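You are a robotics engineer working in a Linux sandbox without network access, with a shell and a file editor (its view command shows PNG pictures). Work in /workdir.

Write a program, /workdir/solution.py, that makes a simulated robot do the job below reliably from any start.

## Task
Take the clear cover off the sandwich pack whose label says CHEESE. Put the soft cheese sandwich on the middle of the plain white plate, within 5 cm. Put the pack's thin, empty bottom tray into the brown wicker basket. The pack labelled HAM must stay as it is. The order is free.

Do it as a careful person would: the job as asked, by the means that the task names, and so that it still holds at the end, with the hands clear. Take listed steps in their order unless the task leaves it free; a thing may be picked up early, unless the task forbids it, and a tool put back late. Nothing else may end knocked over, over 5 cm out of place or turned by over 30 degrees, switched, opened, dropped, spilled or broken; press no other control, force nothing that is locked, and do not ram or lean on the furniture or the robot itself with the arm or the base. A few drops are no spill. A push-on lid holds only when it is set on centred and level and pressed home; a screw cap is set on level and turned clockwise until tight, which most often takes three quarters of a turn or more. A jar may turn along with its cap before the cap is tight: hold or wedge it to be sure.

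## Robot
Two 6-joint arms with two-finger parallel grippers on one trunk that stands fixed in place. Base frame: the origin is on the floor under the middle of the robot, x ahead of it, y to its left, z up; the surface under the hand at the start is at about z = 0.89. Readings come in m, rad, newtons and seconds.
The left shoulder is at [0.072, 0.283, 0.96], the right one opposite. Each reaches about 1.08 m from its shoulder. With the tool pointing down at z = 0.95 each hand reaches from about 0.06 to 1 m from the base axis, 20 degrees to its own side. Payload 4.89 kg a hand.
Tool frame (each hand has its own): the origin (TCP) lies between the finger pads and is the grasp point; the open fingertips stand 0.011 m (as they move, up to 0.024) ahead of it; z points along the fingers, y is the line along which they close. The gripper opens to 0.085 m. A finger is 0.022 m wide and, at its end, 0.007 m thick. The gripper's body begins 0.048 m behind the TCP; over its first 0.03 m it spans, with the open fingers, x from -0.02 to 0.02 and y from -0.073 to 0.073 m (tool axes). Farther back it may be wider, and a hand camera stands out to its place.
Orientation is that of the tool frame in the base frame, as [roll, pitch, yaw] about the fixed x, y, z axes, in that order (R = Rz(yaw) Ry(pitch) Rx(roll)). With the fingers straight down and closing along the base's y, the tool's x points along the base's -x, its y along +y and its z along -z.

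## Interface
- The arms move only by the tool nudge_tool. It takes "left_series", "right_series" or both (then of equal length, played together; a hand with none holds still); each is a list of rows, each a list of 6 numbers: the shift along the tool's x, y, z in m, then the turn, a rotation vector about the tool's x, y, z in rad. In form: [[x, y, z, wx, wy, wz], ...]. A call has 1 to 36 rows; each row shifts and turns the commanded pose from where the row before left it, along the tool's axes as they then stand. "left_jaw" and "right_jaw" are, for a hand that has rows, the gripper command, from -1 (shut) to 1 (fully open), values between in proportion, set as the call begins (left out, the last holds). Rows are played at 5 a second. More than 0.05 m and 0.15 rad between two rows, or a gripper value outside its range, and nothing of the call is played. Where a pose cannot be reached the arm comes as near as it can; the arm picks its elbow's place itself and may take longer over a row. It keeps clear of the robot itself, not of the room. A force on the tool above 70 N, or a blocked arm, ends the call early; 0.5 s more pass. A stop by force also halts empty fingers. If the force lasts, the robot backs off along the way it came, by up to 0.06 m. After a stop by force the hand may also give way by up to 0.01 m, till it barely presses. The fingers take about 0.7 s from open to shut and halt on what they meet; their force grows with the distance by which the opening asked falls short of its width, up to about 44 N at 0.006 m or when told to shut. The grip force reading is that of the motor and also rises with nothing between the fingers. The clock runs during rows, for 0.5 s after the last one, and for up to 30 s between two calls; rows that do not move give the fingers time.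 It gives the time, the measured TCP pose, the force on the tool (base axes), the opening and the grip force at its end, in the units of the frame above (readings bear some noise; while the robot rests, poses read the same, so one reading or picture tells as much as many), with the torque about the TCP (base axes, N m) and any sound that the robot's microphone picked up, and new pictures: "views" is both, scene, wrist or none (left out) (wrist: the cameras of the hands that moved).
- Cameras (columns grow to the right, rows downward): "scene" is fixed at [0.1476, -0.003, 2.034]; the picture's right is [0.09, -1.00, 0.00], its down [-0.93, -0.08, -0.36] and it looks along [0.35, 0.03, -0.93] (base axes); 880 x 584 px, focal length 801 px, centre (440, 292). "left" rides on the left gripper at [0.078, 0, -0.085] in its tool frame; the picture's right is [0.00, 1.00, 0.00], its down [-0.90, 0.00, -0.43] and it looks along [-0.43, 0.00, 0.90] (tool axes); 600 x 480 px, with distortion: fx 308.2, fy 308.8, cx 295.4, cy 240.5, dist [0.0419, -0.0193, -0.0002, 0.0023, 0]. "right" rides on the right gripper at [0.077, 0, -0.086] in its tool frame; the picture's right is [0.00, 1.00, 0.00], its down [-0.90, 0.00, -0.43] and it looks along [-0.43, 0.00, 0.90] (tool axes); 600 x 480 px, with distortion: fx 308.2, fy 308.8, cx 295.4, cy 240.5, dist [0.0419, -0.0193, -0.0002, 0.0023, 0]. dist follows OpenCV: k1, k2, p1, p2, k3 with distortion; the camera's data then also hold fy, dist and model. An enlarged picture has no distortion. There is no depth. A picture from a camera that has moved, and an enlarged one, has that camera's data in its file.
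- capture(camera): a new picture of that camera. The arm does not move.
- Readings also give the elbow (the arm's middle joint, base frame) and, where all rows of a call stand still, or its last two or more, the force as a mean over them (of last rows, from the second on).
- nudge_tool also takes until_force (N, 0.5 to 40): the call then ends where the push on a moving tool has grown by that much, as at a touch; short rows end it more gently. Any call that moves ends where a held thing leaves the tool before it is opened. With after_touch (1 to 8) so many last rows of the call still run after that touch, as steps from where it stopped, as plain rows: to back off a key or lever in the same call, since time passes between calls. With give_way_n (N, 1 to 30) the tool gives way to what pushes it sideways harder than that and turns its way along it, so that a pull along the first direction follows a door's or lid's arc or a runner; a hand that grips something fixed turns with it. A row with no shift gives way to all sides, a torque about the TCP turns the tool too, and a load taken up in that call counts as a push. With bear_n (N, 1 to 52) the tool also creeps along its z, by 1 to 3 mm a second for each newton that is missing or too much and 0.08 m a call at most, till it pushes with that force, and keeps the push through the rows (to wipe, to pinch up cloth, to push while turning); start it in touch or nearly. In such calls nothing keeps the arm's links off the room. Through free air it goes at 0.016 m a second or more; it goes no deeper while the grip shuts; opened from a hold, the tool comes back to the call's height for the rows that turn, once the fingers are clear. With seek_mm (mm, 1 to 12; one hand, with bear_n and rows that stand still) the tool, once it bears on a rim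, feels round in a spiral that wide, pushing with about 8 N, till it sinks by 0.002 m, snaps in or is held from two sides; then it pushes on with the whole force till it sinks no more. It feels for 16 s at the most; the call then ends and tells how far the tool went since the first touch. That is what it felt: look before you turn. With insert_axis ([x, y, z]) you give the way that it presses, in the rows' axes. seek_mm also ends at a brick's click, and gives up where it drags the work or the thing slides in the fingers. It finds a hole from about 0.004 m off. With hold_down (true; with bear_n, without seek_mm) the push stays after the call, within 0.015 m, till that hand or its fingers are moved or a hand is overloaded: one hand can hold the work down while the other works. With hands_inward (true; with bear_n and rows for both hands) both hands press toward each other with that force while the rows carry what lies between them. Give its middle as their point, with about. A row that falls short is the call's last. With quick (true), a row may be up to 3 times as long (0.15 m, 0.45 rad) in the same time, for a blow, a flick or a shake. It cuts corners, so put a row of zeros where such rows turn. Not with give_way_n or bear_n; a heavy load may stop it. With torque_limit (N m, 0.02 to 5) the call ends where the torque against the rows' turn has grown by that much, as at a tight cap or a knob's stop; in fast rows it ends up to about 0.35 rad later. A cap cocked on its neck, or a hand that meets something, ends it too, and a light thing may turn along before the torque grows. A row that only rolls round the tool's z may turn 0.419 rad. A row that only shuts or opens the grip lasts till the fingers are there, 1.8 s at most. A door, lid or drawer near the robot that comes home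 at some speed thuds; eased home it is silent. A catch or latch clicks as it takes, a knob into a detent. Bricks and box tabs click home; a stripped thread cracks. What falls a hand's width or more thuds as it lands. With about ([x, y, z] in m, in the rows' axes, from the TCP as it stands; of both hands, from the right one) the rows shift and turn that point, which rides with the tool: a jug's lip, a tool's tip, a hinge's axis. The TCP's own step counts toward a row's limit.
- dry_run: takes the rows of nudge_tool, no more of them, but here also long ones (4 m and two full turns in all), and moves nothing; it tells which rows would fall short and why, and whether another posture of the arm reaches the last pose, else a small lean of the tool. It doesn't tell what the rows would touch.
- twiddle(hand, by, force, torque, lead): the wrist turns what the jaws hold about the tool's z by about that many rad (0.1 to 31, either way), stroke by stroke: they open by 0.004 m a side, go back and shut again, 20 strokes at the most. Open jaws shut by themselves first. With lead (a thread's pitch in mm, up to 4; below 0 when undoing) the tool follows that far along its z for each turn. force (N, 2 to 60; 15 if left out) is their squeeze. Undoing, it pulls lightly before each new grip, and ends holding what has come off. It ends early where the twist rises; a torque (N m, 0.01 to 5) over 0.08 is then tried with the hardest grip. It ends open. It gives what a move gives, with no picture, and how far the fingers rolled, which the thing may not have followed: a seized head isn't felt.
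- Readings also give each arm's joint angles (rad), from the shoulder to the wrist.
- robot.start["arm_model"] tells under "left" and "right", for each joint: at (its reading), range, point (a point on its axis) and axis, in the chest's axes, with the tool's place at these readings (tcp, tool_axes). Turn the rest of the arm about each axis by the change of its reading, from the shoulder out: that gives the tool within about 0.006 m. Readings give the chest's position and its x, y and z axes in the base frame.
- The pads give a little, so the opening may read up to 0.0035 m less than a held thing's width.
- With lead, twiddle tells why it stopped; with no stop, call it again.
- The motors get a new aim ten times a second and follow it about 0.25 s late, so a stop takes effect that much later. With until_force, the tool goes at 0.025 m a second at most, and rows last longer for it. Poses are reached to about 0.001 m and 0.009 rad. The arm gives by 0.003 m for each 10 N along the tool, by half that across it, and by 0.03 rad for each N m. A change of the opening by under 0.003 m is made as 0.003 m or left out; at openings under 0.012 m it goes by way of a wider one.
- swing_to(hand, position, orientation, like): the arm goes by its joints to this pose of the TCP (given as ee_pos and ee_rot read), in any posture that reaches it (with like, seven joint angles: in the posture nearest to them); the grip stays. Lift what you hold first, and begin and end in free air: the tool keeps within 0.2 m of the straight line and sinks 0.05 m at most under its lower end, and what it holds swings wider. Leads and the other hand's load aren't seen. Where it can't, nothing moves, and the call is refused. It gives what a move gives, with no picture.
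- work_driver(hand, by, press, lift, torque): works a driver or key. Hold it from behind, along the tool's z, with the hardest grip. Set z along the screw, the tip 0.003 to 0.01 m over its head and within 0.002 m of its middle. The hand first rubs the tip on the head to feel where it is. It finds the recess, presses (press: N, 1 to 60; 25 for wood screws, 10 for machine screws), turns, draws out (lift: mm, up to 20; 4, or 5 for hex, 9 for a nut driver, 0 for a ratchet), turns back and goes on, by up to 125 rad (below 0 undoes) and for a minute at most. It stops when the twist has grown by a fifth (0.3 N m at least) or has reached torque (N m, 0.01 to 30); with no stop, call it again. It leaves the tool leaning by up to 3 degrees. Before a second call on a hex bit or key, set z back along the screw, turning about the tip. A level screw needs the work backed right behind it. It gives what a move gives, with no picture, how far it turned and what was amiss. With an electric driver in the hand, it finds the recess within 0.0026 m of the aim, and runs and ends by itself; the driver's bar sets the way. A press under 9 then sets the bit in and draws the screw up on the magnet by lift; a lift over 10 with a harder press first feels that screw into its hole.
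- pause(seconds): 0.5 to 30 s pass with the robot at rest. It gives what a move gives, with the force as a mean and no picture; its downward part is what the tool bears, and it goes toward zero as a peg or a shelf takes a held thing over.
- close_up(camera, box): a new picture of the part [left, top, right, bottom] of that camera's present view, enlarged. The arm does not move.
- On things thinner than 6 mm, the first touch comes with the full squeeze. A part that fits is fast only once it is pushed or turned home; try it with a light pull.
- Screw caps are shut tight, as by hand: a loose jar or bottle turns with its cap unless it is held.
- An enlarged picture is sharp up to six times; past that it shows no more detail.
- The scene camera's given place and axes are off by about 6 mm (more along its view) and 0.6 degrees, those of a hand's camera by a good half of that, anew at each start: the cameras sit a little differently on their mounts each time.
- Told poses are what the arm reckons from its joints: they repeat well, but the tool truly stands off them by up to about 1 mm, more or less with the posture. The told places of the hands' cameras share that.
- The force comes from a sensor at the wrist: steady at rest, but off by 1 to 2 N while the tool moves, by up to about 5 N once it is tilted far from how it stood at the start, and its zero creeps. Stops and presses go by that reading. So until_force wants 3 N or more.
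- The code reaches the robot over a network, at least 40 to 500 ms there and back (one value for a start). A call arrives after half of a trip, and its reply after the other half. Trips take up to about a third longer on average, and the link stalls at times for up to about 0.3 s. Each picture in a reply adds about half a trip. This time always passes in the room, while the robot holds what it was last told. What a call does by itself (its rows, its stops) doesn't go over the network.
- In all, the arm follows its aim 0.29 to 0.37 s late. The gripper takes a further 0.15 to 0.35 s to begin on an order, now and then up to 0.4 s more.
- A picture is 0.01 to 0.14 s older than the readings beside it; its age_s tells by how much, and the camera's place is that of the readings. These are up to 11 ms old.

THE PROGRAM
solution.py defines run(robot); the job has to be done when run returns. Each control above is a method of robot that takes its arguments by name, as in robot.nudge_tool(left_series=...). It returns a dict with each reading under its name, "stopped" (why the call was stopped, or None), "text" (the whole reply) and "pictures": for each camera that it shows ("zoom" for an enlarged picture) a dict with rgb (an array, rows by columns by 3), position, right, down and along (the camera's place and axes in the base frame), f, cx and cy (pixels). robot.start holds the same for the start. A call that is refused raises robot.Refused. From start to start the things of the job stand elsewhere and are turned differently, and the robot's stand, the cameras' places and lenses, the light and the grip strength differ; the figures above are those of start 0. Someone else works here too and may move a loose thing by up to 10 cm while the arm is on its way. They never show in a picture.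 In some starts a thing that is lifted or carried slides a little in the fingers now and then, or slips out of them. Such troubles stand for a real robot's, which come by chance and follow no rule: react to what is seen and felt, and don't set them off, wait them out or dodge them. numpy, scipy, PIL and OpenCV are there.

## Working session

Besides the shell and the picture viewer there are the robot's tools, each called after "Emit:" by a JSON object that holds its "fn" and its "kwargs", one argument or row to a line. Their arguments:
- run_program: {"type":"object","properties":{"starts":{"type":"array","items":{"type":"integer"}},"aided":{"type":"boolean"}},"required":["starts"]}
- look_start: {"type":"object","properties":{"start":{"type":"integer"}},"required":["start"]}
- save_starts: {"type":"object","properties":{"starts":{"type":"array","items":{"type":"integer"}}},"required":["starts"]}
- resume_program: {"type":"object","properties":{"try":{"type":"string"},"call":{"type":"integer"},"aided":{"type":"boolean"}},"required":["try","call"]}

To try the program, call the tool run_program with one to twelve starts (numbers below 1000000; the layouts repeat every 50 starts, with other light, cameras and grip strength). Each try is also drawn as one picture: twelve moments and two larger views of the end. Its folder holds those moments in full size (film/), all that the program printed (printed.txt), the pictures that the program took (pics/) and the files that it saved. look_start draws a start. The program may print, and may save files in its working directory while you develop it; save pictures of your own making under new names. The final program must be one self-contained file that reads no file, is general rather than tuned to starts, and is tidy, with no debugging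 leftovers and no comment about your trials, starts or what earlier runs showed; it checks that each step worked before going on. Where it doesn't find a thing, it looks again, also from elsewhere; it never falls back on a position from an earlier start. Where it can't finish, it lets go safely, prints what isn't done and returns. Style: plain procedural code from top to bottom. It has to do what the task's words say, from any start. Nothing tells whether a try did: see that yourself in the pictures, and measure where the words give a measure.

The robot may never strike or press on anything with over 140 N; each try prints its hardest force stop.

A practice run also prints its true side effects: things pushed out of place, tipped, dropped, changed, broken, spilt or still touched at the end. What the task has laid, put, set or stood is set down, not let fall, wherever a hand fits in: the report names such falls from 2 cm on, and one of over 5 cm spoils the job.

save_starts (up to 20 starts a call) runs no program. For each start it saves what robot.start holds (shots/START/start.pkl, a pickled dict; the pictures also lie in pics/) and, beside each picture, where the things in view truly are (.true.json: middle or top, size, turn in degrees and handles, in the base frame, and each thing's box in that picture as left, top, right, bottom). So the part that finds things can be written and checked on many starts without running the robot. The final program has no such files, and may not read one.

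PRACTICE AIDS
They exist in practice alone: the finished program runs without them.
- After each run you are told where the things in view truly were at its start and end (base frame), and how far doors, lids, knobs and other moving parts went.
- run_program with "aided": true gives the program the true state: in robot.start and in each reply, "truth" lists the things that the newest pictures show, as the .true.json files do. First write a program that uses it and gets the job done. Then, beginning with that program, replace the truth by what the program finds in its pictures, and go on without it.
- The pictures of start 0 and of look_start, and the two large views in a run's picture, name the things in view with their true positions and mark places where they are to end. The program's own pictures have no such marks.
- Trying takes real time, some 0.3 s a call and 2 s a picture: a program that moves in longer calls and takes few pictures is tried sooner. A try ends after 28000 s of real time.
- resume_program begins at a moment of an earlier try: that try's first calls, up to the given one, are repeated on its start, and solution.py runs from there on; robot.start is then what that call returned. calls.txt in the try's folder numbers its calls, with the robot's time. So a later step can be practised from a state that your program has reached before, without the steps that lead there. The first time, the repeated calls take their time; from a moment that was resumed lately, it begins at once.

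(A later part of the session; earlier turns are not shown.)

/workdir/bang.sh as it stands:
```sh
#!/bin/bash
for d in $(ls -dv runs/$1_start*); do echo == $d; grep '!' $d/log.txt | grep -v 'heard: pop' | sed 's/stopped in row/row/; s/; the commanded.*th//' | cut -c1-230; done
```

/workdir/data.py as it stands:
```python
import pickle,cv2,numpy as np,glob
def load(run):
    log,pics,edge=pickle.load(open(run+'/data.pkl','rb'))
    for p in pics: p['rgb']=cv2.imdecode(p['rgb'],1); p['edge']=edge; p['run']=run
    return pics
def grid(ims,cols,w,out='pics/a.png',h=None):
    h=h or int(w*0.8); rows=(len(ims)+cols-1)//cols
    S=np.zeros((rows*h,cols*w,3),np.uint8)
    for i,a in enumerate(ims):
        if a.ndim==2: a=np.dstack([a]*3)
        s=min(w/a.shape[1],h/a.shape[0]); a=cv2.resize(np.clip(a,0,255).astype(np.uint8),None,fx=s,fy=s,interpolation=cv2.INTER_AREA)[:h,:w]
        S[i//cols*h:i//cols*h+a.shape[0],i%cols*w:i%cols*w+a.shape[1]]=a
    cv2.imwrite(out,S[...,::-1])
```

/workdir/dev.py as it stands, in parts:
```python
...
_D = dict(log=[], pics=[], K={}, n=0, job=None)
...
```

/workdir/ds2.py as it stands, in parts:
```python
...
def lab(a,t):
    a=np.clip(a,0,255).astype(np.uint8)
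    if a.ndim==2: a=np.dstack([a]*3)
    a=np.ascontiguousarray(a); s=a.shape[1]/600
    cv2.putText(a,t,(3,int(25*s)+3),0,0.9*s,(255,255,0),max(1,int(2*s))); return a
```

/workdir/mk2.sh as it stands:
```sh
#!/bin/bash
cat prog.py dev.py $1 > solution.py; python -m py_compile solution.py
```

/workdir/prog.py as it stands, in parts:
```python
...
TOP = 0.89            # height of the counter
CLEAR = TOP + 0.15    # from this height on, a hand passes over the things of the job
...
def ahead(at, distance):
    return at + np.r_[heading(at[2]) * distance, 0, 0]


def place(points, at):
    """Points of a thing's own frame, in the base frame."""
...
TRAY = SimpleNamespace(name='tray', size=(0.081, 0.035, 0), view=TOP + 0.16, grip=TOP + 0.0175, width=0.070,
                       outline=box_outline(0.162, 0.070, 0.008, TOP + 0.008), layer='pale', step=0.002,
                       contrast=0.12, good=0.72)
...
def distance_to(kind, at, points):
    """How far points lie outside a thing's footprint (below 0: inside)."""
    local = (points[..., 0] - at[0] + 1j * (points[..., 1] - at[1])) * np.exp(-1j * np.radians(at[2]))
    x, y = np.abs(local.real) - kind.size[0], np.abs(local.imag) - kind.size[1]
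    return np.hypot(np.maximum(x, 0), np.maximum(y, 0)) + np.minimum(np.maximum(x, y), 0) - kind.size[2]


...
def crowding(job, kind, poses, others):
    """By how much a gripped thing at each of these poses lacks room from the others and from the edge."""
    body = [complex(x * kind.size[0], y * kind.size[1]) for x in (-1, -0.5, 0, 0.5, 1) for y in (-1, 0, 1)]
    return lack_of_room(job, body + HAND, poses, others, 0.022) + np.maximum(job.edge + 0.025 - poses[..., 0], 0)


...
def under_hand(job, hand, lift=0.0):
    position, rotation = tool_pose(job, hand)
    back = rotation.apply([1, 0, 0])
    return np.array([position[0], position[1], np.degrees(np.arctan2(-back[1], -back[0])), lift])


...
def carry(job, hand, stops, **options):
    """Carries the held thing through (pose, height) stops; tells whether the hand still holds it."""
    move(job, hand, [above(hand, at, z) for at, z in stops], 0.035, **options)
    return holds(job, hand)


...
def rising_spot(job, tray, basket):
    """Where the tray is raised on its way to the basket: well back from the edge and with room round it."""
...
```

Emit:
{"fn": "run_program", "kwargs": {
  "starts": [40,41,42,43,44,45,46,47,48,49]
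}}

```text
start 40: the program ran to its end; ended at 196 s after 78 calls; force stops 0; side effects: none; picture: runs/054_start40/film.png
truly, at the start (base frame, m): sandwich pack middle [0.62, -0.1, 0.894], turned -90.0 degrees; cheese sandwich middle [0.619, -0.101, 0.915]; side plate middle [0.524, 0.255, 0.9], turned -131.0 degrees; wicker basket middle [0.816, -0.408, 0.939], turned 25.0 degrees; sandwich pack cover middle [0.616, -0.1, 0.939], turned -90.0 degrees
truly, at the end (base frame, m): sandwich pack middle [0.816, -0.408, 0.9], turned -65.0 degrees; cheese sandwich middle [0.528, 0.255, 0.918]; side plate middle [0.524, 0.255, 0.9], turned -131.0 degrees; wicker basket middle [0.816, -0.408, 0.939], turned 25.0 degrees; fork middle [0.577, -0.741, 0.907], turned -37.0 degrees; fork middle [0.558, -0.765, 0.903], turned -34.0 degrees; mug middle [0.72, 0.615, 0.937], turned -140.0 degrees; sandwich pack cover middle [0.756, 0.485, 0.939], turned -96.0 degrees; spotted plate middle [0.55, -0.8, 0.899], turned -90.0 degrees; ham sandwich middle [0.76, 0.485, 0.916]
truly, parts that move: microwave door turns from 0 (shut) to 98 (open) degrees: 0 at the start, 0 to 0 on the way, 0 at the end; top drawer slides from 0 (shut) to 380 (open) mm: 0 at the start, 0 to 0 on the way, 0 at the end
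The job is done.

start 41: the program ran to its end; ended at 238 s after 99 calls; force stops 0; side effects: basket was pushed out of place; picture: runs/054_start41/film.png
truly, at the start (base frame, m): sandwich pack middle [0.62, -0.1, 0.894], turned -90.0 degrees; cheese sandwich middle [0.619, -0.1, 0.915]; side plate middle [0.793, 0.18, 0.9], turned -55.0 degrees; wicker basket middle [0.639, -0.383, 0.939], turned -39.0 degrees; sandwich pack cover middle [0.616, -0.1, 0.939], turned -90.0 degrees
truly, at the end (base frame, m): sandwich pack middle [0.715, -0.455, 0.9], turned 43.0 degrees; cheese sandwich middle [0.797, 0.179, 0.918]; side plate middle [0.793, 0.18, 0.9], turned -55.0 degrees; wicker basket middle [0.715, -0.453, 0.939], turned -46.0 degrees; fork middle [0.577, -0.741, 0.907], turned -37.0 degrees; fork middle [0.559, -0.765, 0.903], turned -34.0 degrees; mug middle [0.72, 0.615, 0.937], turned -140.0 degrees; sandwich pack cover middle [0.756, 0.485, 0.939], turned -96.0 degrees; spotted plate middle [0.55, -0.8, 0.899], turned -90.0 degrees; ham sandwich middle [0.76, 0.485, 0.916]
truly, parts that move: microwave door turns from 0 (shut) to 98 (open) degrees: 0 at the start, 0 to 0 on the way, 0 at the end
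The job is done.

start 42: the program ran to its end; ended at 218 s after 87 calls; force stops 0; side effects: none; picture: runs/054_start42/film.png
truly, at the start (base frame, m): sandwich pack middle [0.67, -0.15, 0.894], turned -90.0 degrees; cheese sandwich middle [0.669, -0.15, 0.915]; side plate middle [0.861, 0.132, 0.9], turned -49.0 degrees; wicker basket middle [0.711, -0.428, 0.939], turned 7.0 degrees; sandwich pack cover middle [0.666, -0.15, 0.939], turned -90.0 degrees
truly, at the end (base frame, m): sandwich pack middle [0.712, -0.43, 0.9], turned -83.0 degrees; cheese sandwich middle [0.864, 0.132, 0.918]; side plate middle [0.861, 0.132, 0.9], turned -49.0 degrees; wicker basket middle [0.711, -0.428, 0.939], turned 7.0 degrees
truly, parts that move: microwave door turns from 0 (shut) to 98 (open) degrees: 0 at the start, 0 to 0 on the way, 0 at the end
The job is done.

start 43: the program ran to its end; ended at 199 s after 80 calls; force stops 0; side effects: none; picture: runs/054_start43/film.png
truly, at the start (base frame, m): sandwich pack middle [0.62, -0.15, 0.894], turned -90.0 degrees; cheese sandwich middle [0.619, -0.15, 0.915]; side plate middle [0.792, 0.083, 0.9], turned -132.0 degrees; wicker basket middle [0.654, -0.395, 0.939], turned 140.0 degrees; sandwich pack cover middle [0.616, -0.15, 0.939], turned -90.0 degrees
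truly, at the end (base frame, m): sandwich pack middle [0.656, -0.396, 0.9], turned -131.0 degrees; cheese sandwich middle [0.796, 0.082, 0.918]; side plate middle [0.792, 0.083, 0.9], turned -132.0 degrees; wicker basket middle [0.654, -0.395, 0.939], turned 139.0 degrees; mug middle [0.72, 0.565, 0.937], turned -140.0 degrees; sandwich pack cover middle [0.756, 0.435, 0.939], turned -96.0 degrees; fork middle [0.577, -0.791, 0.907], turned -37.0 degrees; ham sandwich middle [0.76, 0.435, 0.916]
The job is done.

start 44: the program ran to its end; ended at 226 s after 79 calls; force stops 0; side effects: none; picture: runs/054_start44/film.png
truly, at the start (base frame, m): sandwich pack middle [0.57, -0.1, 0.894], turned -90.0 degrees; cheese sandwich middle [0.569, -0.1, 0.915]; side plate middle [0.501, 0.147, 0.9], turned 162.0 degrees; wicker basket middle [0.846, -0.341, 0.939], turned 47.0 degrees; sandwich pack cover middle [0.566, -0.1, 0.939], turned -90.0 degrees; sandwich pack cover middle [0.706, 0.485, 0.939], turned -96.0 degrees; ham sandwich middle [0.71, 0.485, 0.916]
truly, at the end (base frame, m): sandwich pack middle [0.845, -0.339, 0.9], turned 136.0 degrees; cheese sandwich middle [0.505, 0.146, 0.918]; side plate middle [0.501, 0.147, 0.9], turned 162.0 degrees; wicker basket middle [0.846, -0.341, 0.939], turned 46.0 degrees; fork middle [0.527, -0.741, 0.907], turned -37.0 degrees; sandwich pack cover middle [0.706, 0.485, 0.939], turned -96.0 degrees; mug middle [0.67, 0.615, 0.937], turned -140.0 degrees; fork middle [0.509, -0.765, 0.903], turned -34.0 degrees; ham sandwich middle [0.71, 0.485, 0.916]; sandwich pack middle [0.71, 0.485, 0.894], turned -96.0 degrees; spotted plate middle [0.5, -0.8, 0.899], turned -90.0 degrees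; microwave door middle [0.675, -0.802, 1.043], turned to 0.0 degrees (shut 0.0, open 98.0)
truly, parts that move: microwave door turns from 0 (shut) to 98 (open) degrees: 0 at the start, 0 to 0 on the way, 0 at the end
The job is done.

start 45: the program ran to its end; ended at 212 s after 78 calls; force stops 0; side effects: none; picture: runs/054_start45/film.png
truly, at the start (base frame, m): sandwich pack middle [0.57, -0.1, 0.894], turned -90.0 degrees; cheese sandwich middle [0.569, -0.1, 0.915]; side plate middle [0.515, 0.06, 0.9], turned -87.0 degrees; wicker basket middle [0.804, -0.32, 0.939], turned 65.0 degrees; sandwich pack cover middle [0.566, -0.1, 0.939], turned -90.0 degrees
truly, at the end (base frame, m): sandwich pack middle [0.804, -0.318, 0.9], turned 155.0 degrees; cheese sandwich middle [0.518, 0.06, 0.918]; side plate middle [0.515, 0.06, 0.9], turned -87.0 degrees; wicker basket middle [0.804, -0.32, 0.939], turned 65.0 degrees; fork middle [0.527, -0.741, 0.907], turned -37.0 degrees; sandwich pack cover middle [0.706, 0.485, 0.939], turned -96.0 degrees; mug middle [0.67, 0.615, 0.937], turned -140.0 degrees; fork middle [0.509, -0.765, 0.903], turned -34.0 degrees; ham sandwich middle [0.71, 0.485, 0.916]; sandwich pack middle [0.71, 0.485, 0.894], turned -96.0 degrees; spotted plate middle [0.5, -0.8, 0.899], turned -90.0 degrees; microwave door middle [0.675, -0.802, 1.043], turned to 0.0 degrees (shut 0.0, open 98.0)
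truly, parts that move: microwave door turns from 0 (shut) to 98 (open) degrees: 0 at the start, 0 to 0 on the way, 0 at the end
The job is done.

start 46: the program ran to its end; ended at 223 s after 78 calls; force stops 0; side effects: none; picture: runs/054_start46/film.png
truly, at the start (base frame, m): sandwich pack middle [0.62, -0.1, 0.894], turned -90.0 degrees; cheese sandwich middle [0.619, -0.1, 0.915]; side plate middle [0.641, 0.129, 0.9], turned -115.0 degrees; wicker basket middle [0.887, -0.399, 0.939], turned -163.0 degrees; sandwich pack cover middle [0.616, -0.1, 0.939], turned -90.0 degrees
truly, at the end (base frame, m): sandwich pack middle [0.888, -0.398, 0.9], turned -72.0 degrees; cheese sandwich middle [0.644, 0.128, 0.918]; side plate middle [0.641, 0.129, 0.9], turned -115.0 degrees; wicker basket middle [0.887, -0.399, 0.939], turned -163.0 degrees; fork middle [0.577, -0.741, 0.907], turned -37.0 degrees; fork middle [0.559, -0.765, 0.903], turned -34.0 degrees; mug middle [0.72, 0.615, 0.937], turned -140.0 degrees; sandwich pack cover middle [0.756, 0.485, 0.939], turned -96.0 degrees; spotted plate middle [0.55, -0.8, 0.899], turned -90.0 degrees; ham sandwich middle [0.76, 0.485, 0.916]
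truly, parts that move: microwave door turns from 0 (shut) to 98 (open) degrees: 0 at the start, 0 to 0 on the way, 0 at the end
The job is done.

start 47: the program ran to its end; ended at 197 s after 78 calls; force stops 0; side effects: none; picture: runs/054_start47/film.png
truly, at the start (base frame, m): sandwich pack middle [0.57, -0.05, 0.894], turned -90.0 degrees; cheese sandwich middle [0.569, -0.051, 0.915]; side plate middle [0.749, 0.255, 0.9], turned -153.0 degrees; wicker basket middle [0.676, -0.367, 0.939], turned 31.0 degrees; sandwich pack cover middle [0.566, -0.05, 0.939], turned -90.0 degrees; sandwich pack cover middle [0.706, 0.535, 0.939], turned -96.0 degrees
truly, at the end (base frame, m): sandwich pack middle [0.676, -0.368, 0.9], turned -59.0 degrees; cheese sandwich middle [0.751, 0.253, 0.918]; side plate middle [0.749, 0.255, 0.9], turned -153.0 degrees; wicker basket middle [0.676, -0.367, 0.939], turned 31.0 degrees; fork middle [0.527, -0.691, 0.907], turned -37.0 degrees; fork middle [0.508, -0.715, 0.903], turned -34.0 degrees; spotted plate middle [0.5, -0.75, 0.899], turned -90.0 degrees; sandwich pack cover middle [0.706, 0.535, 0.939], turned -96.0 degrees; ham sandwich middle [0.71, 0.535, 0.916]; microwave door middle [0.675, -0.752, 1.043], turned to 0.0 degrees (shut 0.0, open 98.0); mug middle [0.67, 0.665, 0.937], turned -140.0 degrees; sandwich pack middle [0.71, 0.535, 0.894], turned -96.0 degrees
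truly, parts that move: microwave door turns from 0 (shut) to 98 (open) degrees: 0 at the start, 0 to 0 on the way, 0 at the end
The job is done.

start 48: the program ran to its end; ended at 192 s after 78 calls; force stops 0; side effects: none; picture: runs/054_start48/film.png
truly, at the start (base frame, m): sandwich pack middle [0.67, -0.05, 0.894], turned -90.0 degrees; cheese sandwich middle [0.669, -0.051, 0.915]; side plate middle [0.562, 0.304, 0.9], turned -174.0 degrees; wicker basket middle [0.706, -0.365, 0.939], turned 36.0 degrees
truly, at the end (base frame, m): sandwich pack middle [0.707, -0.365, 0.9], turned -55.0 degrees; cheese sandwich middle [0.565, 0.303, 0.918]; side plate middle [0.562, 0.304, 0.9], turned -174.0 degrees; wicker basket middle [0.706, -0.365, 0.939], turned 36.0 degrees; fork middle [0.627, -0.691, 0.907], turned -37.0 degrees; fork middle [0.608, -0.715, 0.903], turned -34.0 degrees; spotted plate middle [0.6, -0.75, 0.899], turned -90.0 degrees
truly, parts that move: microwave door turns from 0 (shut) to 98 (open) degrees: 0 at the start, 0 to 0 on the way, 0 at the end; top drawer slides from 0 (shut) to 380 (open) mm: 0 at the start, 0 to 0 on the way, 0 at the end
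The job is done.

start 49: the program ran to its end; ended at 202 s after 79 calls; force stops 0; side effects: none; picture: runs/054_start49/film.png
truly, at the start (base frame, m): sandwich pack middle [0.62, -0.05, 0.894], turned -90.0 degrees; cheese sandwich middle [0.619, -0.051, 0.915]; side plate middle [0.671, 0.213, 0.9], turned 171.0 degrees; wicker basket middle [0.917, -0.33, 0.939], turned 66.0 degrees; sandwich pack cover middle [0.616, -0.05, 0.939], turned -90.0 degrees
truly, at the end (base frame, m): sandwich pack middle [0.921, -0.326, 0.9], turned 155.0 degrees; cheese sandwich middle [0.675, 0.212, 0.918]; side plate middle [0.671, 0.213, 0.9], turned 171.0 degrees; wicker basket middle [0.917, -0.33, 0.939], turned 66.0 degrees; fork middle [0.577, -0.691, 0.907], turned -37.0 degrees; fork middle [0.558, -0.715, 0.903], turned -34.0 degrees; spotted plate middle [0.55, -0.75, 0.899], turned -90.0 degrees; sandwich pack cover middle [0.756, 0.535, 0.939], turned -96.0 degrees; ham sandwich middle [0.76, 0.535, 0.916]
truly, parts that move: microwave door turns from 0 (shut) to 98 (open) degrees: 0 at the start, 0 to 0 on the way, 0 at the end
The job is done.
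```

View /workdir/runs/054_start41/film.png

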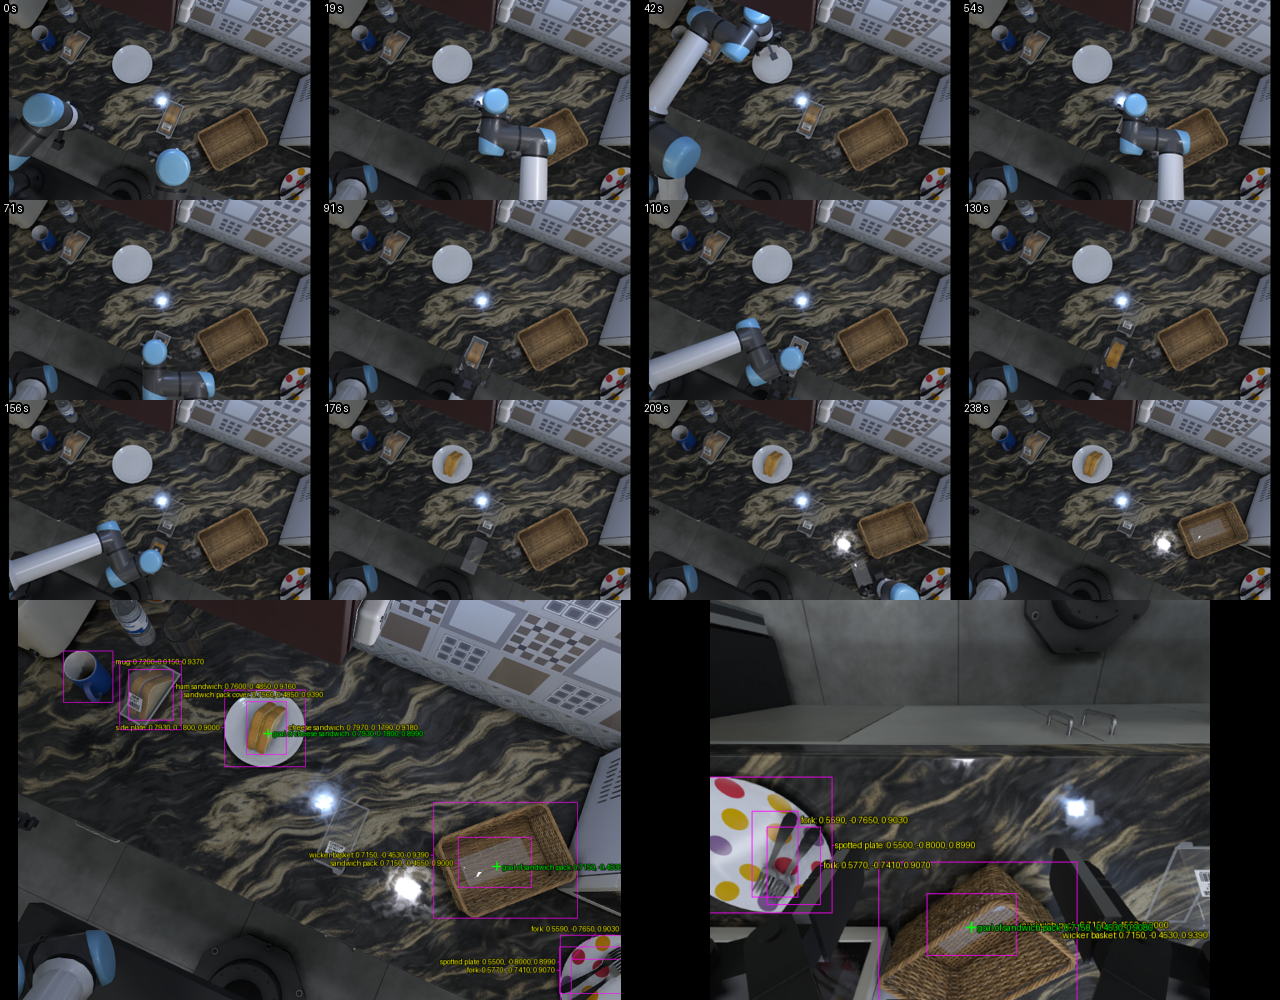

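```bash
cd /workdir; ls runs/054_start41 runs/054_start41/pics | tr '\n' ' ' | cut -c1-2500; sed -n 62,100p runs/054_start41/calls.txt | tr '\n' ';'
```

```text
runs/054_start41: calls.txt film film.png pics printed.txt solution.py  runs/054_start41/pics: 000_left.json 000_left.png 000_right.json 000_right.png 000_scene.json 000_scene.png 002_right.json 002_right.png 004_right.json 004_right.png 005_right.json 005_right.png 006_right.json 006_right.png 008_right.json 008_right.png 009_right.json 009_right.png 011_right.json 011_right.png 012_right.json 012_right.png 013_right.json 013_right.png 015_right.json 015_right.png 017_left.json 017_left.png 019_left.json 019_left.png 020_left.json 020_left.png 021_left.json 021_left.png 023_left.json 023_left.png 026_right.json 026_right.png 027_right.json 027_right.png 037_right.json 037_right.png 038_right.json 038_right.png 039_right.json 039_right.png 049_right.json 049_right.png 056_left.json 056_left.png 057_left.json 057_left.png 070_left.json 070_left.png 078_left.json 078_left.png 079_left.json 079_left.png 080_left.json 080_left.png 082_left.json 082_left.png 083_left.json 083_left.png 089_left.json 089_left.png 095_left.json 095_left.png 096_left.json 096_left.png 099_right.json 099_right.png 100_right.json 100_right.png 101_right.json 101_right.png 102_right.json 102_right.png 105_right.json 105_right.png 110_right.json 110_right.png 111_right.json 111_right.png 112_right.json 112_right.png 113_right.json 113_right.png 114_right.json 114_right.png 116_right.json 116_right.png 117_right.json 117_right.png 119_right.json 119_right.png 121_right.json 121_right.png 127_right.json 127_right.png 
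62 153.3 s nudge_tool;63 154.6 s nudge_tool;64 156.1 s nudge_tool;65 157.5 s nudge_tool;66 161.8 s nudge_tool;67 164.8 s nudge_tool;68 166.5 s nudge_tool;69 168.3 s nudge_tool;70 169.6 s nudge_tool;71 171.0 s nudge_tool;72 172.6 s nudge_tool;73 176.4 s nudge_tool;74 178.8 s nudge_tool;75 181.9 s nudge_tool;76 184.2 s nudge_tool;77 187.8 s nudge_tool;78 190.0 s nudge_tool;79 194.2 s nudge_tool;80 195.9 s nudge_tool;81 197.0 s nudge_tool;82 198.4 s nudge_tool;83 200.1 s nudge_tool;84 202.0 s nudge_tool;85 203.6 s nudge_tool;86 205.9 s nudge_tool;87 209.4 s nudge_tool;88 211.7 s nudge_tool;89 214.5 s nudge_tool;90 216.2 s nudge_tool;91 221.1 s nudge_tool;92 222.7 s nudge_tool;93 228.3 s nudge_tool;94 229.7 s nudge_tool;95 231.8 s nudge_tool;96 233.0 s nudge_tool;97 234.7 s nudge_tool;98 236.0 s nudge_tool;99 238.4 s nudge_tool;
```

```bash
cd /workdir; python3 - <<'E'
from ds2 import *
from PIL import Image
import json
ims=[]
for n in (99,100,101,102,105,110,111,112,113,114,116,117):
    f='runs/054_start41/pics/%03d_right'%n
    j=json.load(open(f+'.json'))
    print(n,{k:j[k] for k in j if k in('position','along','clock','time')})
    ims.append(lab(np.array(Image.open(f+'.png').convert('RGB')),str(n)))
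Image.fromarray(np.vstack([np.hstack(ims[i:i+4]) for i in (0,4,8)])).resize((1800,1080)).save('/tmp/a.png')
E
```

```text
99 {'position': [0.5514, -0.3143, 1.2358], 'along': [0.3308, -0.2723, -0.9036]}
100 {'position': [0.353, -0.1, 1.1353], 'along': [0.4303, -0.0022, -0.9027]}
101 {'position': [0.2942, -0.1004, 1.034], 'along': [0.4303, -0.0022, -0.9026]}
102 {'position': [0.2936, -0.1002, 0.9785], 'along': [0.4299, -0.0023, -0.9028]}
105 {'position': [0.5315, -0.2979, 1.1555], 'along': [0.3307, -0.2682, -0.9049]}
110 {'position': [0.5513, -0.3147, 1.2361], 'along': [0.3335, -0.2694, -0.9034]}
111 {'position': [0.6289, -0.3651, 1.2362], 'along': [0.288, -0.3213, -0.9021]}
112 {'position': [0.6358, -0.3738, 1.2365], 'along': [0.2995, -0.3112, -0.9019]}
113 {'position': [0.5317, -0.2973, 1.1359], 'along': [0.3353, -0.2719, -0.902]}
114 {'position': [0.4089, -0.4839, 1.1359], 'along': [0.316, 0.2952, -0.9017]}
116 {'position': [0.4084, -0.4824, 1.0332], 'along': [0.3192, 0.2874, -0.9031]}
117 {'position': [0.4075, -0.4814, 0.9938], 'along': [0.3216, 0.2849, -0.903]}
```

View /tmp/a.png

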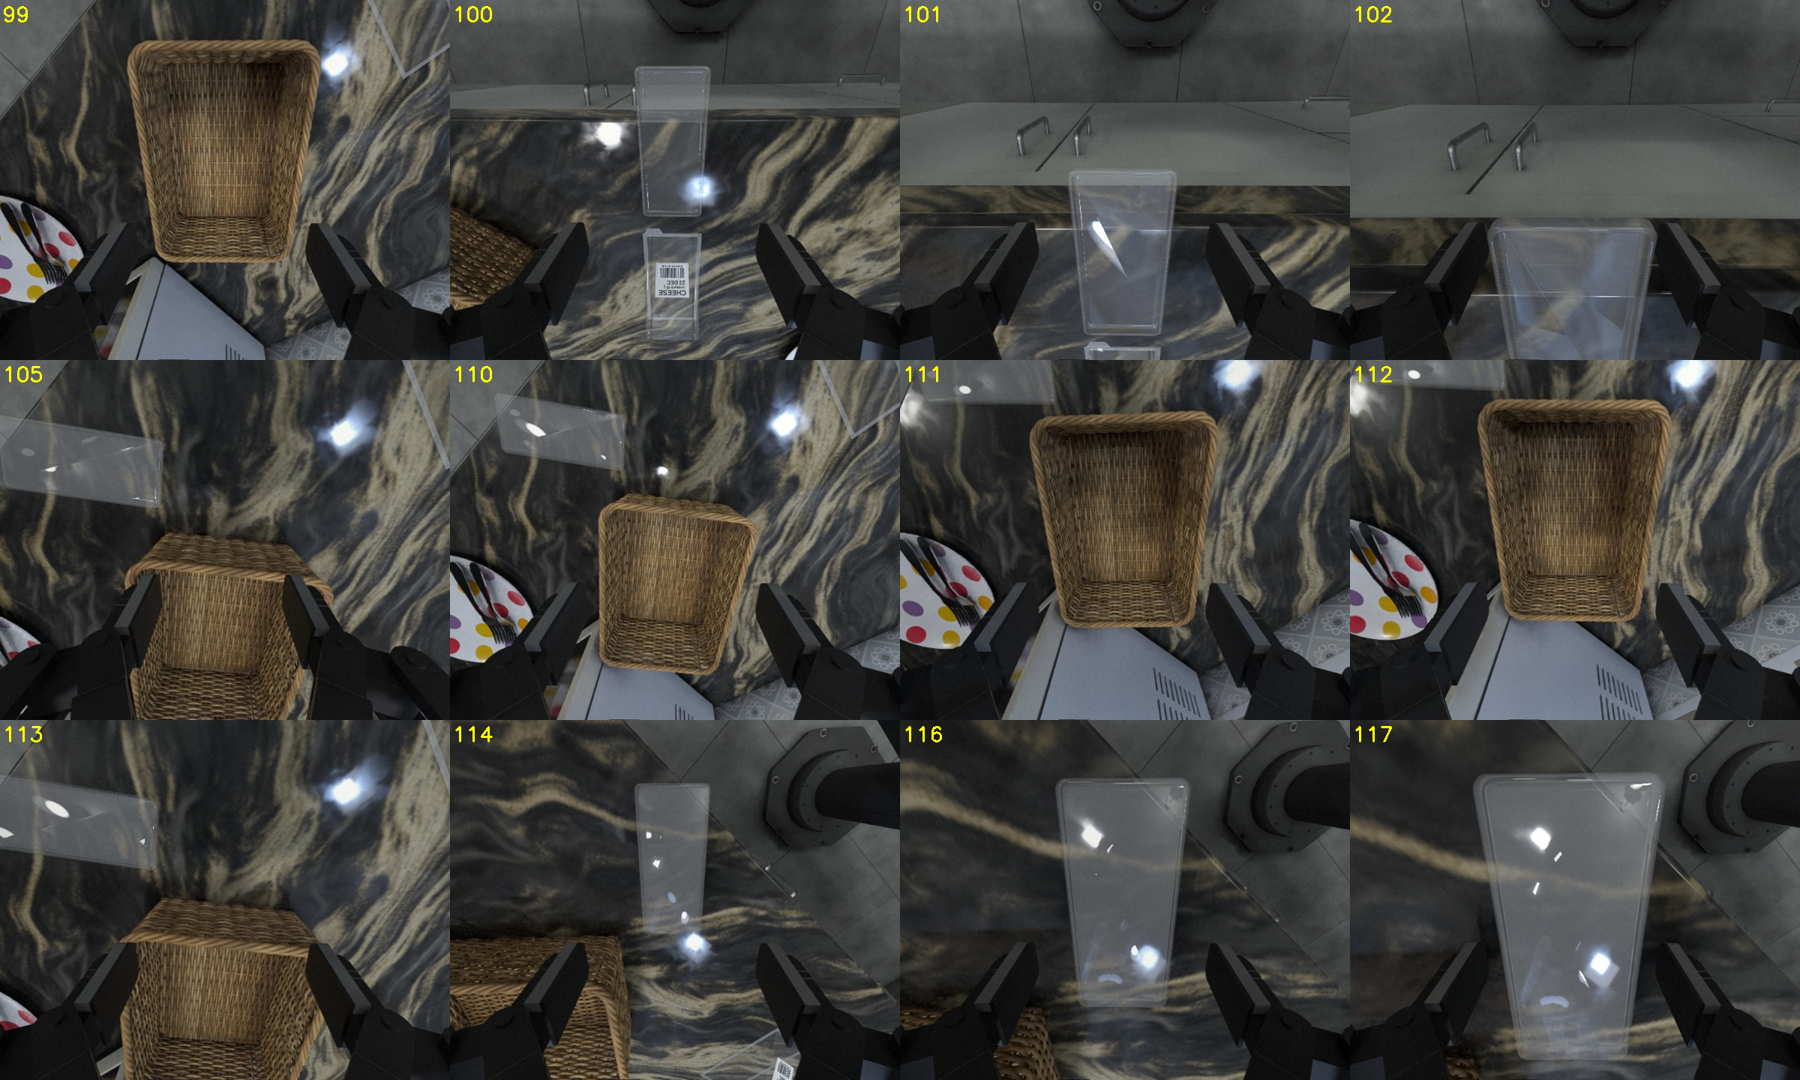

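```bash
cd /workdir; cat > t28.py <<'E'
from ds2 import *
job=SimpleNamespace(edge=0.399,at=dict(cover=np.array([0.62,-0.1,0,0]),basket=np.array([0.639,-0.383,-39,0]),plate=np.array([0.793,0.18,0,0])))
tray=np.array([0.432,-0.1,0,0])
r=P.rising_spot(job,tray,job.at['basket']); print(r, P.crowding(job,P.TRAY,r,(P.BASKET,P.COVER)), P.crowding(job,P.TRAY,tray+np.linspace(0,1,11)[:,None]*(r-tray),(P.BASKET,P.COVER)))
body=[complex(x*0.081,y*0.035) for x in (-1,0,1) for y in (-1,0,1)]
print([P.distance_to(P.BASKET,job.at['basket'],P.place([(b.real,b.imag)],r)).round(3) for b in body])
E
python3 t28.py; ./mk2.sh
```

```text
[ 0.422 -0.11   0.     0.   ] 0.0020000000000000573 [0.003 0.002 0.001 0.    0.    0.    0.    0.    0.    0.001 0.002]
[array([0.246]), array([0.268]), array([0.29]), array([0.183]), array([0.206]), array([0.23]), array([0.124]), array([0.152]), array([0.183])]
```

Emit:
{"fn": "run_program", "kwargs": {
  "starts": [41],
  "aided": true
}}

```text
start 41: the program ran to its end; ended at 187 s after 76 calls; force stops 0; side effects: none; picture: runs/055_start41/film.png
truly, at the start (base frame, m): sandwich pack middle [0.62, -0.1, 0.894], turned -90.0 degrees; cheese sandwich middle [0.619, -0.1, 0.915]; side plate middle [0.793, 0.18, 0.9], turned -55.0 degrees; wicker basket middle [0.639, -0.383, 0.939], turned -39.0 degrees; sandwich pack cover middle [0.616, -0.1, 0.939], turned -90.0 degrees
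truly, at the end (base frame, m): sandwich pack middle [0.615, -0.373, 0.9], turned -123.0 degrees; cheese sandwich middle [0.795, 0.179, 0.918]; side plate middle [0.793, 0.18, 0.9], turned -55.0 degrees; wicker basket middle [0.639, -0.383, 0.939], turned -39.0 degrees; fork middle [0.577, -0.741, 0.907], turned -37.0 degrees; fork middle [0.559, -0.765, 0.903], turned -34.0 degrees; mug middle [0.72, 0.615, 0.937], turned -140.0 degrees; sandwich pack cover middle [0.756, 0.485, 0.939], turned -96.0 degrees; spotted plate middle [0.55, -0.8, 0.899], turned -90.0 degrees; ham sandwich middle [0.76, 0.485, 0.916]
truly, parts that move: microwave door turns from 0 (shut) to 98 (open) degrees: 0 at the start, 0 to 0 on the way, 0 at the end
The job is done.
```

```bash
cd /workdir; cat > xr41.py <<'E'
def _run(robot):
    job = SimpleNamespace(robot=robot, now=robot.start, at={}, cast={}, level_at=None, mount={c: np.zeros(3) for c in ('scene', 'left', 'right')})
    _D['job'] = job
    print(job.now['right_ee_pos'], job.now['right_finger_gap'], job.now['right_grasp_force'])
    tray = ahead(under_hand(job, 'right'), 0.061); rise = np.array([0.422, -0.11, tray[2], 0]); basket = np.array([0.639, -0.383, -39, 0])
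    stops = [(tray, TRAY.grip + 0.012), (rise, TRAY.grip + 0.012), (rise, CLEAR), ((rise + basket) / 2, TOP + 0.165), (basket, TOP + 0.18)]
    carry(job, 'right', [(ahead(at, -0.061), z) for at, z in stops], views='wrist')
    print(job.now['text'][:900])
E
./mk2.sh xr41.py; cat runs/054_start41/pics/105_right.json | head -c 900; echo; head -c 600 runs/054_start41/calls.txt; ./bang.sh 055
```

```text
{"position": [0.5315, -0.2979, 1.1555], "right": [0.6303, 0.7763, 0.0003], "down": [0.7024, -0.5704, 0.4257], "along": [0.3307, -0.2682, -0.9049], "f": 308.2, "cx": 295.4, "cy": 240.5, "fy": 308.8, "dist": [0.0419, -0.0193, -0.0002, 0.0023, 0], "model": "radial", "age_s": 0.039}
1 2.6 s nudge_tool
2 6.8 s nudge_tool
3 8.4 s nudge_tool
4 9.9 s nudge_tool
5 12.6 s nudge_tool
6 16.4 s nudge_tool
7 19.1 s nudge_tool
8 21.3 s nudge_tool
9 23.0 s nudge_tool
10 25.8 s nudge_tool
11 28.1 s nudge_tool
12 30.6 s nudge_tool
13 34.3 s nudge_tool
14 35.7 s nudge_tool
15 38.3 s nudge_tool
16 42.0 s nudge_tool
17 44.6 s nudge_tool
18 48.4 s nudge_tool
19 51.9 s nudge_tool
20 54.0 s nudge_tool
21 56.9 s nudge_tool
22 59.1 s nudge_tool
23 62.0 s nudge_tool
24 63.2 s nudge_tool
25 64.7 s nudge_tool
26 66.3 s nudge_tool
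27 67.5 s nudge_tool
28 69.1 s nudge_tool
29 71.2 s nudge_tool
30 7== runs/055_start41
 70  178.0 ! move<carry<put_tray_in_basket L [0.3801, 0.478, 1.1513] 0.0853 0.0 R [0.5914, -0.3458, 1.0709] 0.0639 0.1 row 17 (right hand): the held thing left the tool
 70  178.0 ! carry  False 
```

Emit:
{"fn": "resume_program", "kwargs": {
  "try": "054_start41",
  "call": 79,
  "aided": true
}}

```text
start 41: the program ran to its end; ended at 202 s after 1 calls; force stops 0; side effects: basket was pushed out of place; picture: runs/056_start41/film.png
truly, at the start (base frame, m): sandwich pack middle [0.62, -0.1, 0.894], turned -90.0 degrees; cheese sandwich middle [0.619, -0.1, 0.915]; side plate middle [0.793, 0.18, 0.9], turned -55.0 degrees; wicker basket middle [0.639, -0.383, 0.939], turned -39.0 degrees; sandwich pack cover middle [0.616, -0.1, 0.939], turned -90.0 degrees
truly, at the end (base frame, m): sandwich pack middle [0.467, -0.43, 0.894], turned 132.0 degrees; cheese sandwich middle [0.797, 0.179, 0.918]; side plate middle [0.793, 0.18, 0.9], turned -55.0 degrees; wicker basket middle [0.715, -0.453, 0.939], turned -46.0 degrees; sandwich pack cover middle [0.625, -0.1, 0.93], turned -90.0 degrees; fork middle [0.577, -0.741, 0.907], turned -37.0 degrees; mug middle [0.72, 0.615, 0.937], turned -140.0 degrees; sandwich pack cover middle [0.756, 0.485, 0.939], turned -96.0 degrees; ham sandwich middle [0.76, 0.485, 0.916]
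truly, parts that move: microwave door turns from 0 (shut) to 98 (open) degrees: 0 at the start, 0 to 0 on the way, 0 at the end
[0.5919, -0.3461, 1.0689] 0.0643 0.0
clock: 201.8
left_ee_pos: [0.3792, 0.4797, 1.1494]
left_ee_rot: [-3.138, 0.003, -3.139]
left_wrist_force: [-0.1, 0.5, 0.4]
left_moment: [-0.08, -0.02, 0.0]
left_finger_gap: 0.0853
left_grasp_force: 0.1
left_joint angles: [-0.613, -0.471, 0.0, 1.908, 1.436, 1.567, -0.611]
left_elbow: [-0.0942, 0.303, 1.339]
right_ee_pos: [0.5918, -0.3453, 1.0699]
right_ee_rot: [3.142, -0.002, 2.459]
right_wrist_force: [1.0, 0.0, 0.4]
right_moment: [0.01, 0.16, -0.01]
right_finger_gap: 0.0643
right_grasp_force: 0.0
right_joint angles: [-0.113, 0.082, 0.0, 1.672, 1.752, 1.571, 0.569]
right_elbow: [0.096, -0.4171, 1.384]
right joints allow a turn about the tool's z of: [2.443, -3.491]
chest position: [-0.0, 0.0001, 0.9602]
chest axes: [[1.0, 0.0, 0.0001], [0.0, 1.0, 0.0], [-0.0001, 0.0, 1.0]]
```

```bash
cd /workdir; cat > xr41.py <<'E'
def _run(robot):
    job = SimpleNamespace(robot=robot, now=robot.start, at={}, cast={}, level_at=None, mount={c: np.zeros(3) for c in ('scene', 'left', 'right')})
    _D['job'] = job
    tray = ahead(under_hand(job, 'right'), 0.061); rise = np.array([0.422, -0.11, tray[2], 0]); basket = np.array([0.639, -0.383, -39, 0])
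    stops = [(tray, TRAY.grip + 0.012), (rise, TRAY.grip + 0.012), (rise, CLEAR), ((rise + basket) / 2, TOP + 0.165), (basket, TOP + 0.18)]
    got = []
    class R:
        def nudge_tool(s, right_series, **k): got.extend(right_series); return job.now
    job.robot = R(); carry(job, 'right', [(ahead(at, -0.061), z) for at, z in stops], views='wrist'); print(len(got))
    for a, b in CUTS:
        r = robot.nudge_tool(right_series=got[a:b], views='both')
        print(b, r['clock'], r['right_ee_pos'], r['right_finger_gap'], r['right_grasp_force'], r['right_wrist_force'], r['stopped'], [(t['name'], t['centre'], t.get('yaw'), t.get('tilt')) for t in r['truth'] if t['name'] in ('sandwich pack', 'wicker basket') and t['centre'][1] < 0.2])
CUTS = [(0, 8), (8, 10), (10, 12), (12, 14), (14, 18)]
E
./mk2.sh xr41.py
```

```text
(no output)
```

Emit:
{"fn": "resume_program", "kwargs": {
  "try": "054_start41",
  "call": 78,
  "aided": true
}}

```text
start 41: the program ran to its end; ended at 199 s after 5 calls; force stops 0; side effects: basket was pushed out of place; pack is still touched; picture: runs/057_start41/film.png
truly, at the start (base frame, m): sandwich pack middle [0.62, -0.1, 0.894], turned -90.0 degrees; cheese sandwich middle [0.619, -0.1, 0.915]; side plate middle [0.793, 0.18, 0.9], turned -55.0 degrees; wicker basket middle [0.639, -0.383, 0.939], turned -39.0 degrees; sandwich pack cover middle [0.616, -0.1, 0.939], turned -90.0 degrees
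truly, at the end (base frame, m): sandwich pack middle [0.638, -0.38, 1.037], turned -129.0 degrees; cheese sandwich middle [0.797, 0.179, 0.918]; side plate middle [0.793, 0.18, 0.9], turned -55.0 degrees; wicker basket middle [0.749, -0.469, 0.939], turned -27.0 degrees; sandwich pack cover middle [0.625, -0.1, 0.93], turned -90.0 degrees; fork middle [0.577, -0.741, 0.907], turned -37.0 degrees; mug middle [0.72, 0.615, 0.937], turned -140.0 degrees; sandwich pack cover middle [0.756, 0.485, 0.939], turned -96.0 degrees; ham sandwich middle [0.76, 0.485, 0.916]
truly, parts that move: microwave door turns from 0 (shut) to 98 (open) degrees: 0 at the start, 0 to 0 on the way, 0 at the end
17
8 192.5 [0.4064, -0.1561, 1.0461] 0.07 18.6 [0.2, 0.1, -0.5] None [('sandwich pack', [0.465, -0.163, 1.017], -98.0, 24), ('wicker basket', [0.639, -0.383, 0.939], -39.0, 0)]
10 193.9 [0.4507, -0.2034, 1.0519] 0.07 18.3 [-0.1, 0.7, -0.7] None [('sandwich pack', [0.507, -0.218, 1.019], -105.0, 28), ('wicker basket', [0.645, -0.39, 0.939], -40.0, 0)]
12 195.3 [0.4968, -0.2497, 1.0574] 0.07 19.0 [-0.8, 1.4, 1.1] None [('sandwich pack', [0.551, -0.272, 1.025], -113.0, 27), ('wicker basket', [0.684, -0.444, 0.939], -41.0, 0)]
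14 196.8 [0.5451, -0.2969, 1.0634] 0.07 18.5 [0.0, -0.2, 0.7] None [('sandwich pack', [0.595, -0.326, 1.031], -121.0, 28), ('wicker basket', [0.749, -0.469, 0.939], -27.0, 0)]
18 198.4 [0.5923, -0.3445, 1.0695] 0.07 19.2 [0.1, -0.3, 0.0] None [('sandwich pack', [0.638, -0.38, 1.037], -129.0, 28), ('wicker basket', [0.749, -0.469, 0.939], -27.0, 0)]
```

```bash
cd /workdir; cat > t29.py <<'E'
import pickle,glob,numpy as np
for r in open('/tmp/nat.txt').read().split()+['runs/055_start41']:
    if r[5:8]<'042': continue
    log,PP,_=pickle.load(open(r+'/data.pkl','rb'))[:3]
    out=[]
    for p in PP:
        if 'put_tray_in_basket' in p['tag'] and 'carry' in p['tag']:
            t=p['K'].get('sandwich pack'); z=p['position'][2]-0.087
            out.append('%d: gap %.4f dz %.0f tilt %s'%(p['n'],p['gap'],1000*(t['centre'][2]-z),t.get('tilt')))
    if out: print(r[5:],' | '.join(out))
E
python3 t29.py
```

```text
042_start24 72: gap 0.0696 dz 3 tilt 1 | 73: gap 0.0696 dz 4 tilt 1
042_start28 73: gap 0.0698 dz 4 tilt 1 | 74: gap 0.0698 dz 2 tilt 0
042_start36 70: gap 0.0696 dz 5 tilt 1 | 71: gap 0.0696 dz 3 tilt 1
042_start52 79: gap 0.0697 dz -10 tilt 10 | 80: gap 0.0697 dz -9 tilt 9
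042_start60 72: gap 0.0696 dz -0 tilt 2 | 73: gap 0.0696 dz -1 tilt 2
042_start8 80: gap 0.0700 dz 2 tilt 1 | 81: gap 0.0700 dz 2 tilt 0Traceback (most recent call last):
  File "/workdir/t29.py", line 9, in <module>
    out.append('%d: gap %.4f dz %.0f tilt %s'%(p['n'],p['gap'],1000*(t['centre'][2]-z),t.get('tilt')))
               ~~~~~~~~~~~~~~~~~~~~~~~~~~~~~~^~~~~~~~~~~~~~~~~~~~~~~~~~~~~~~~~~~~~~~~~~~~~~~~~~~~~~~~
TypeError: must be real number, not NoneType
```

```bash
cd /workdir; python3 - <<'E'
from ds2 import *
from PIL import Image
import glob
f=sorted(glob.glob('runs/057_start41/pics/*_right.png')); print(f)
ims=[lab(np.array(Image.open(x).convert('RGB')),x[-13:-10]) for x in f[-6:]]
Image.fromarray(np.vstack([np.hstack(ims[i:i+3]) for i in (0,3)])).resize((1500,800)).save('/tmp/a.png')
E
```

```text
['runs/057_start41/pics/106_right.png', 'runs/057_start41/pics/107_right.png', 'runs/057_start41/pics/108_right.png', 'runs/057_start41/pics/109_right.png', 'runs/057_start41/pics/110_right.png']Traceback (most recent call last):
  File "<stdin>", line 6, in <module>
    return _nx.concatenate(arrs, 0, dtype=dtype, casting=casting)
           ~~~~~~~~~~~~~~~^^^^^^^^^^^^^^^^^^^^^^^^^^^^^^^^^^^^^^^
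ValueError: all the input array dimensions except for the concatenation axis must match exactly, but along dimension 1, the array at index 0 has size 1800 and the array at index 1 has size 1200
```

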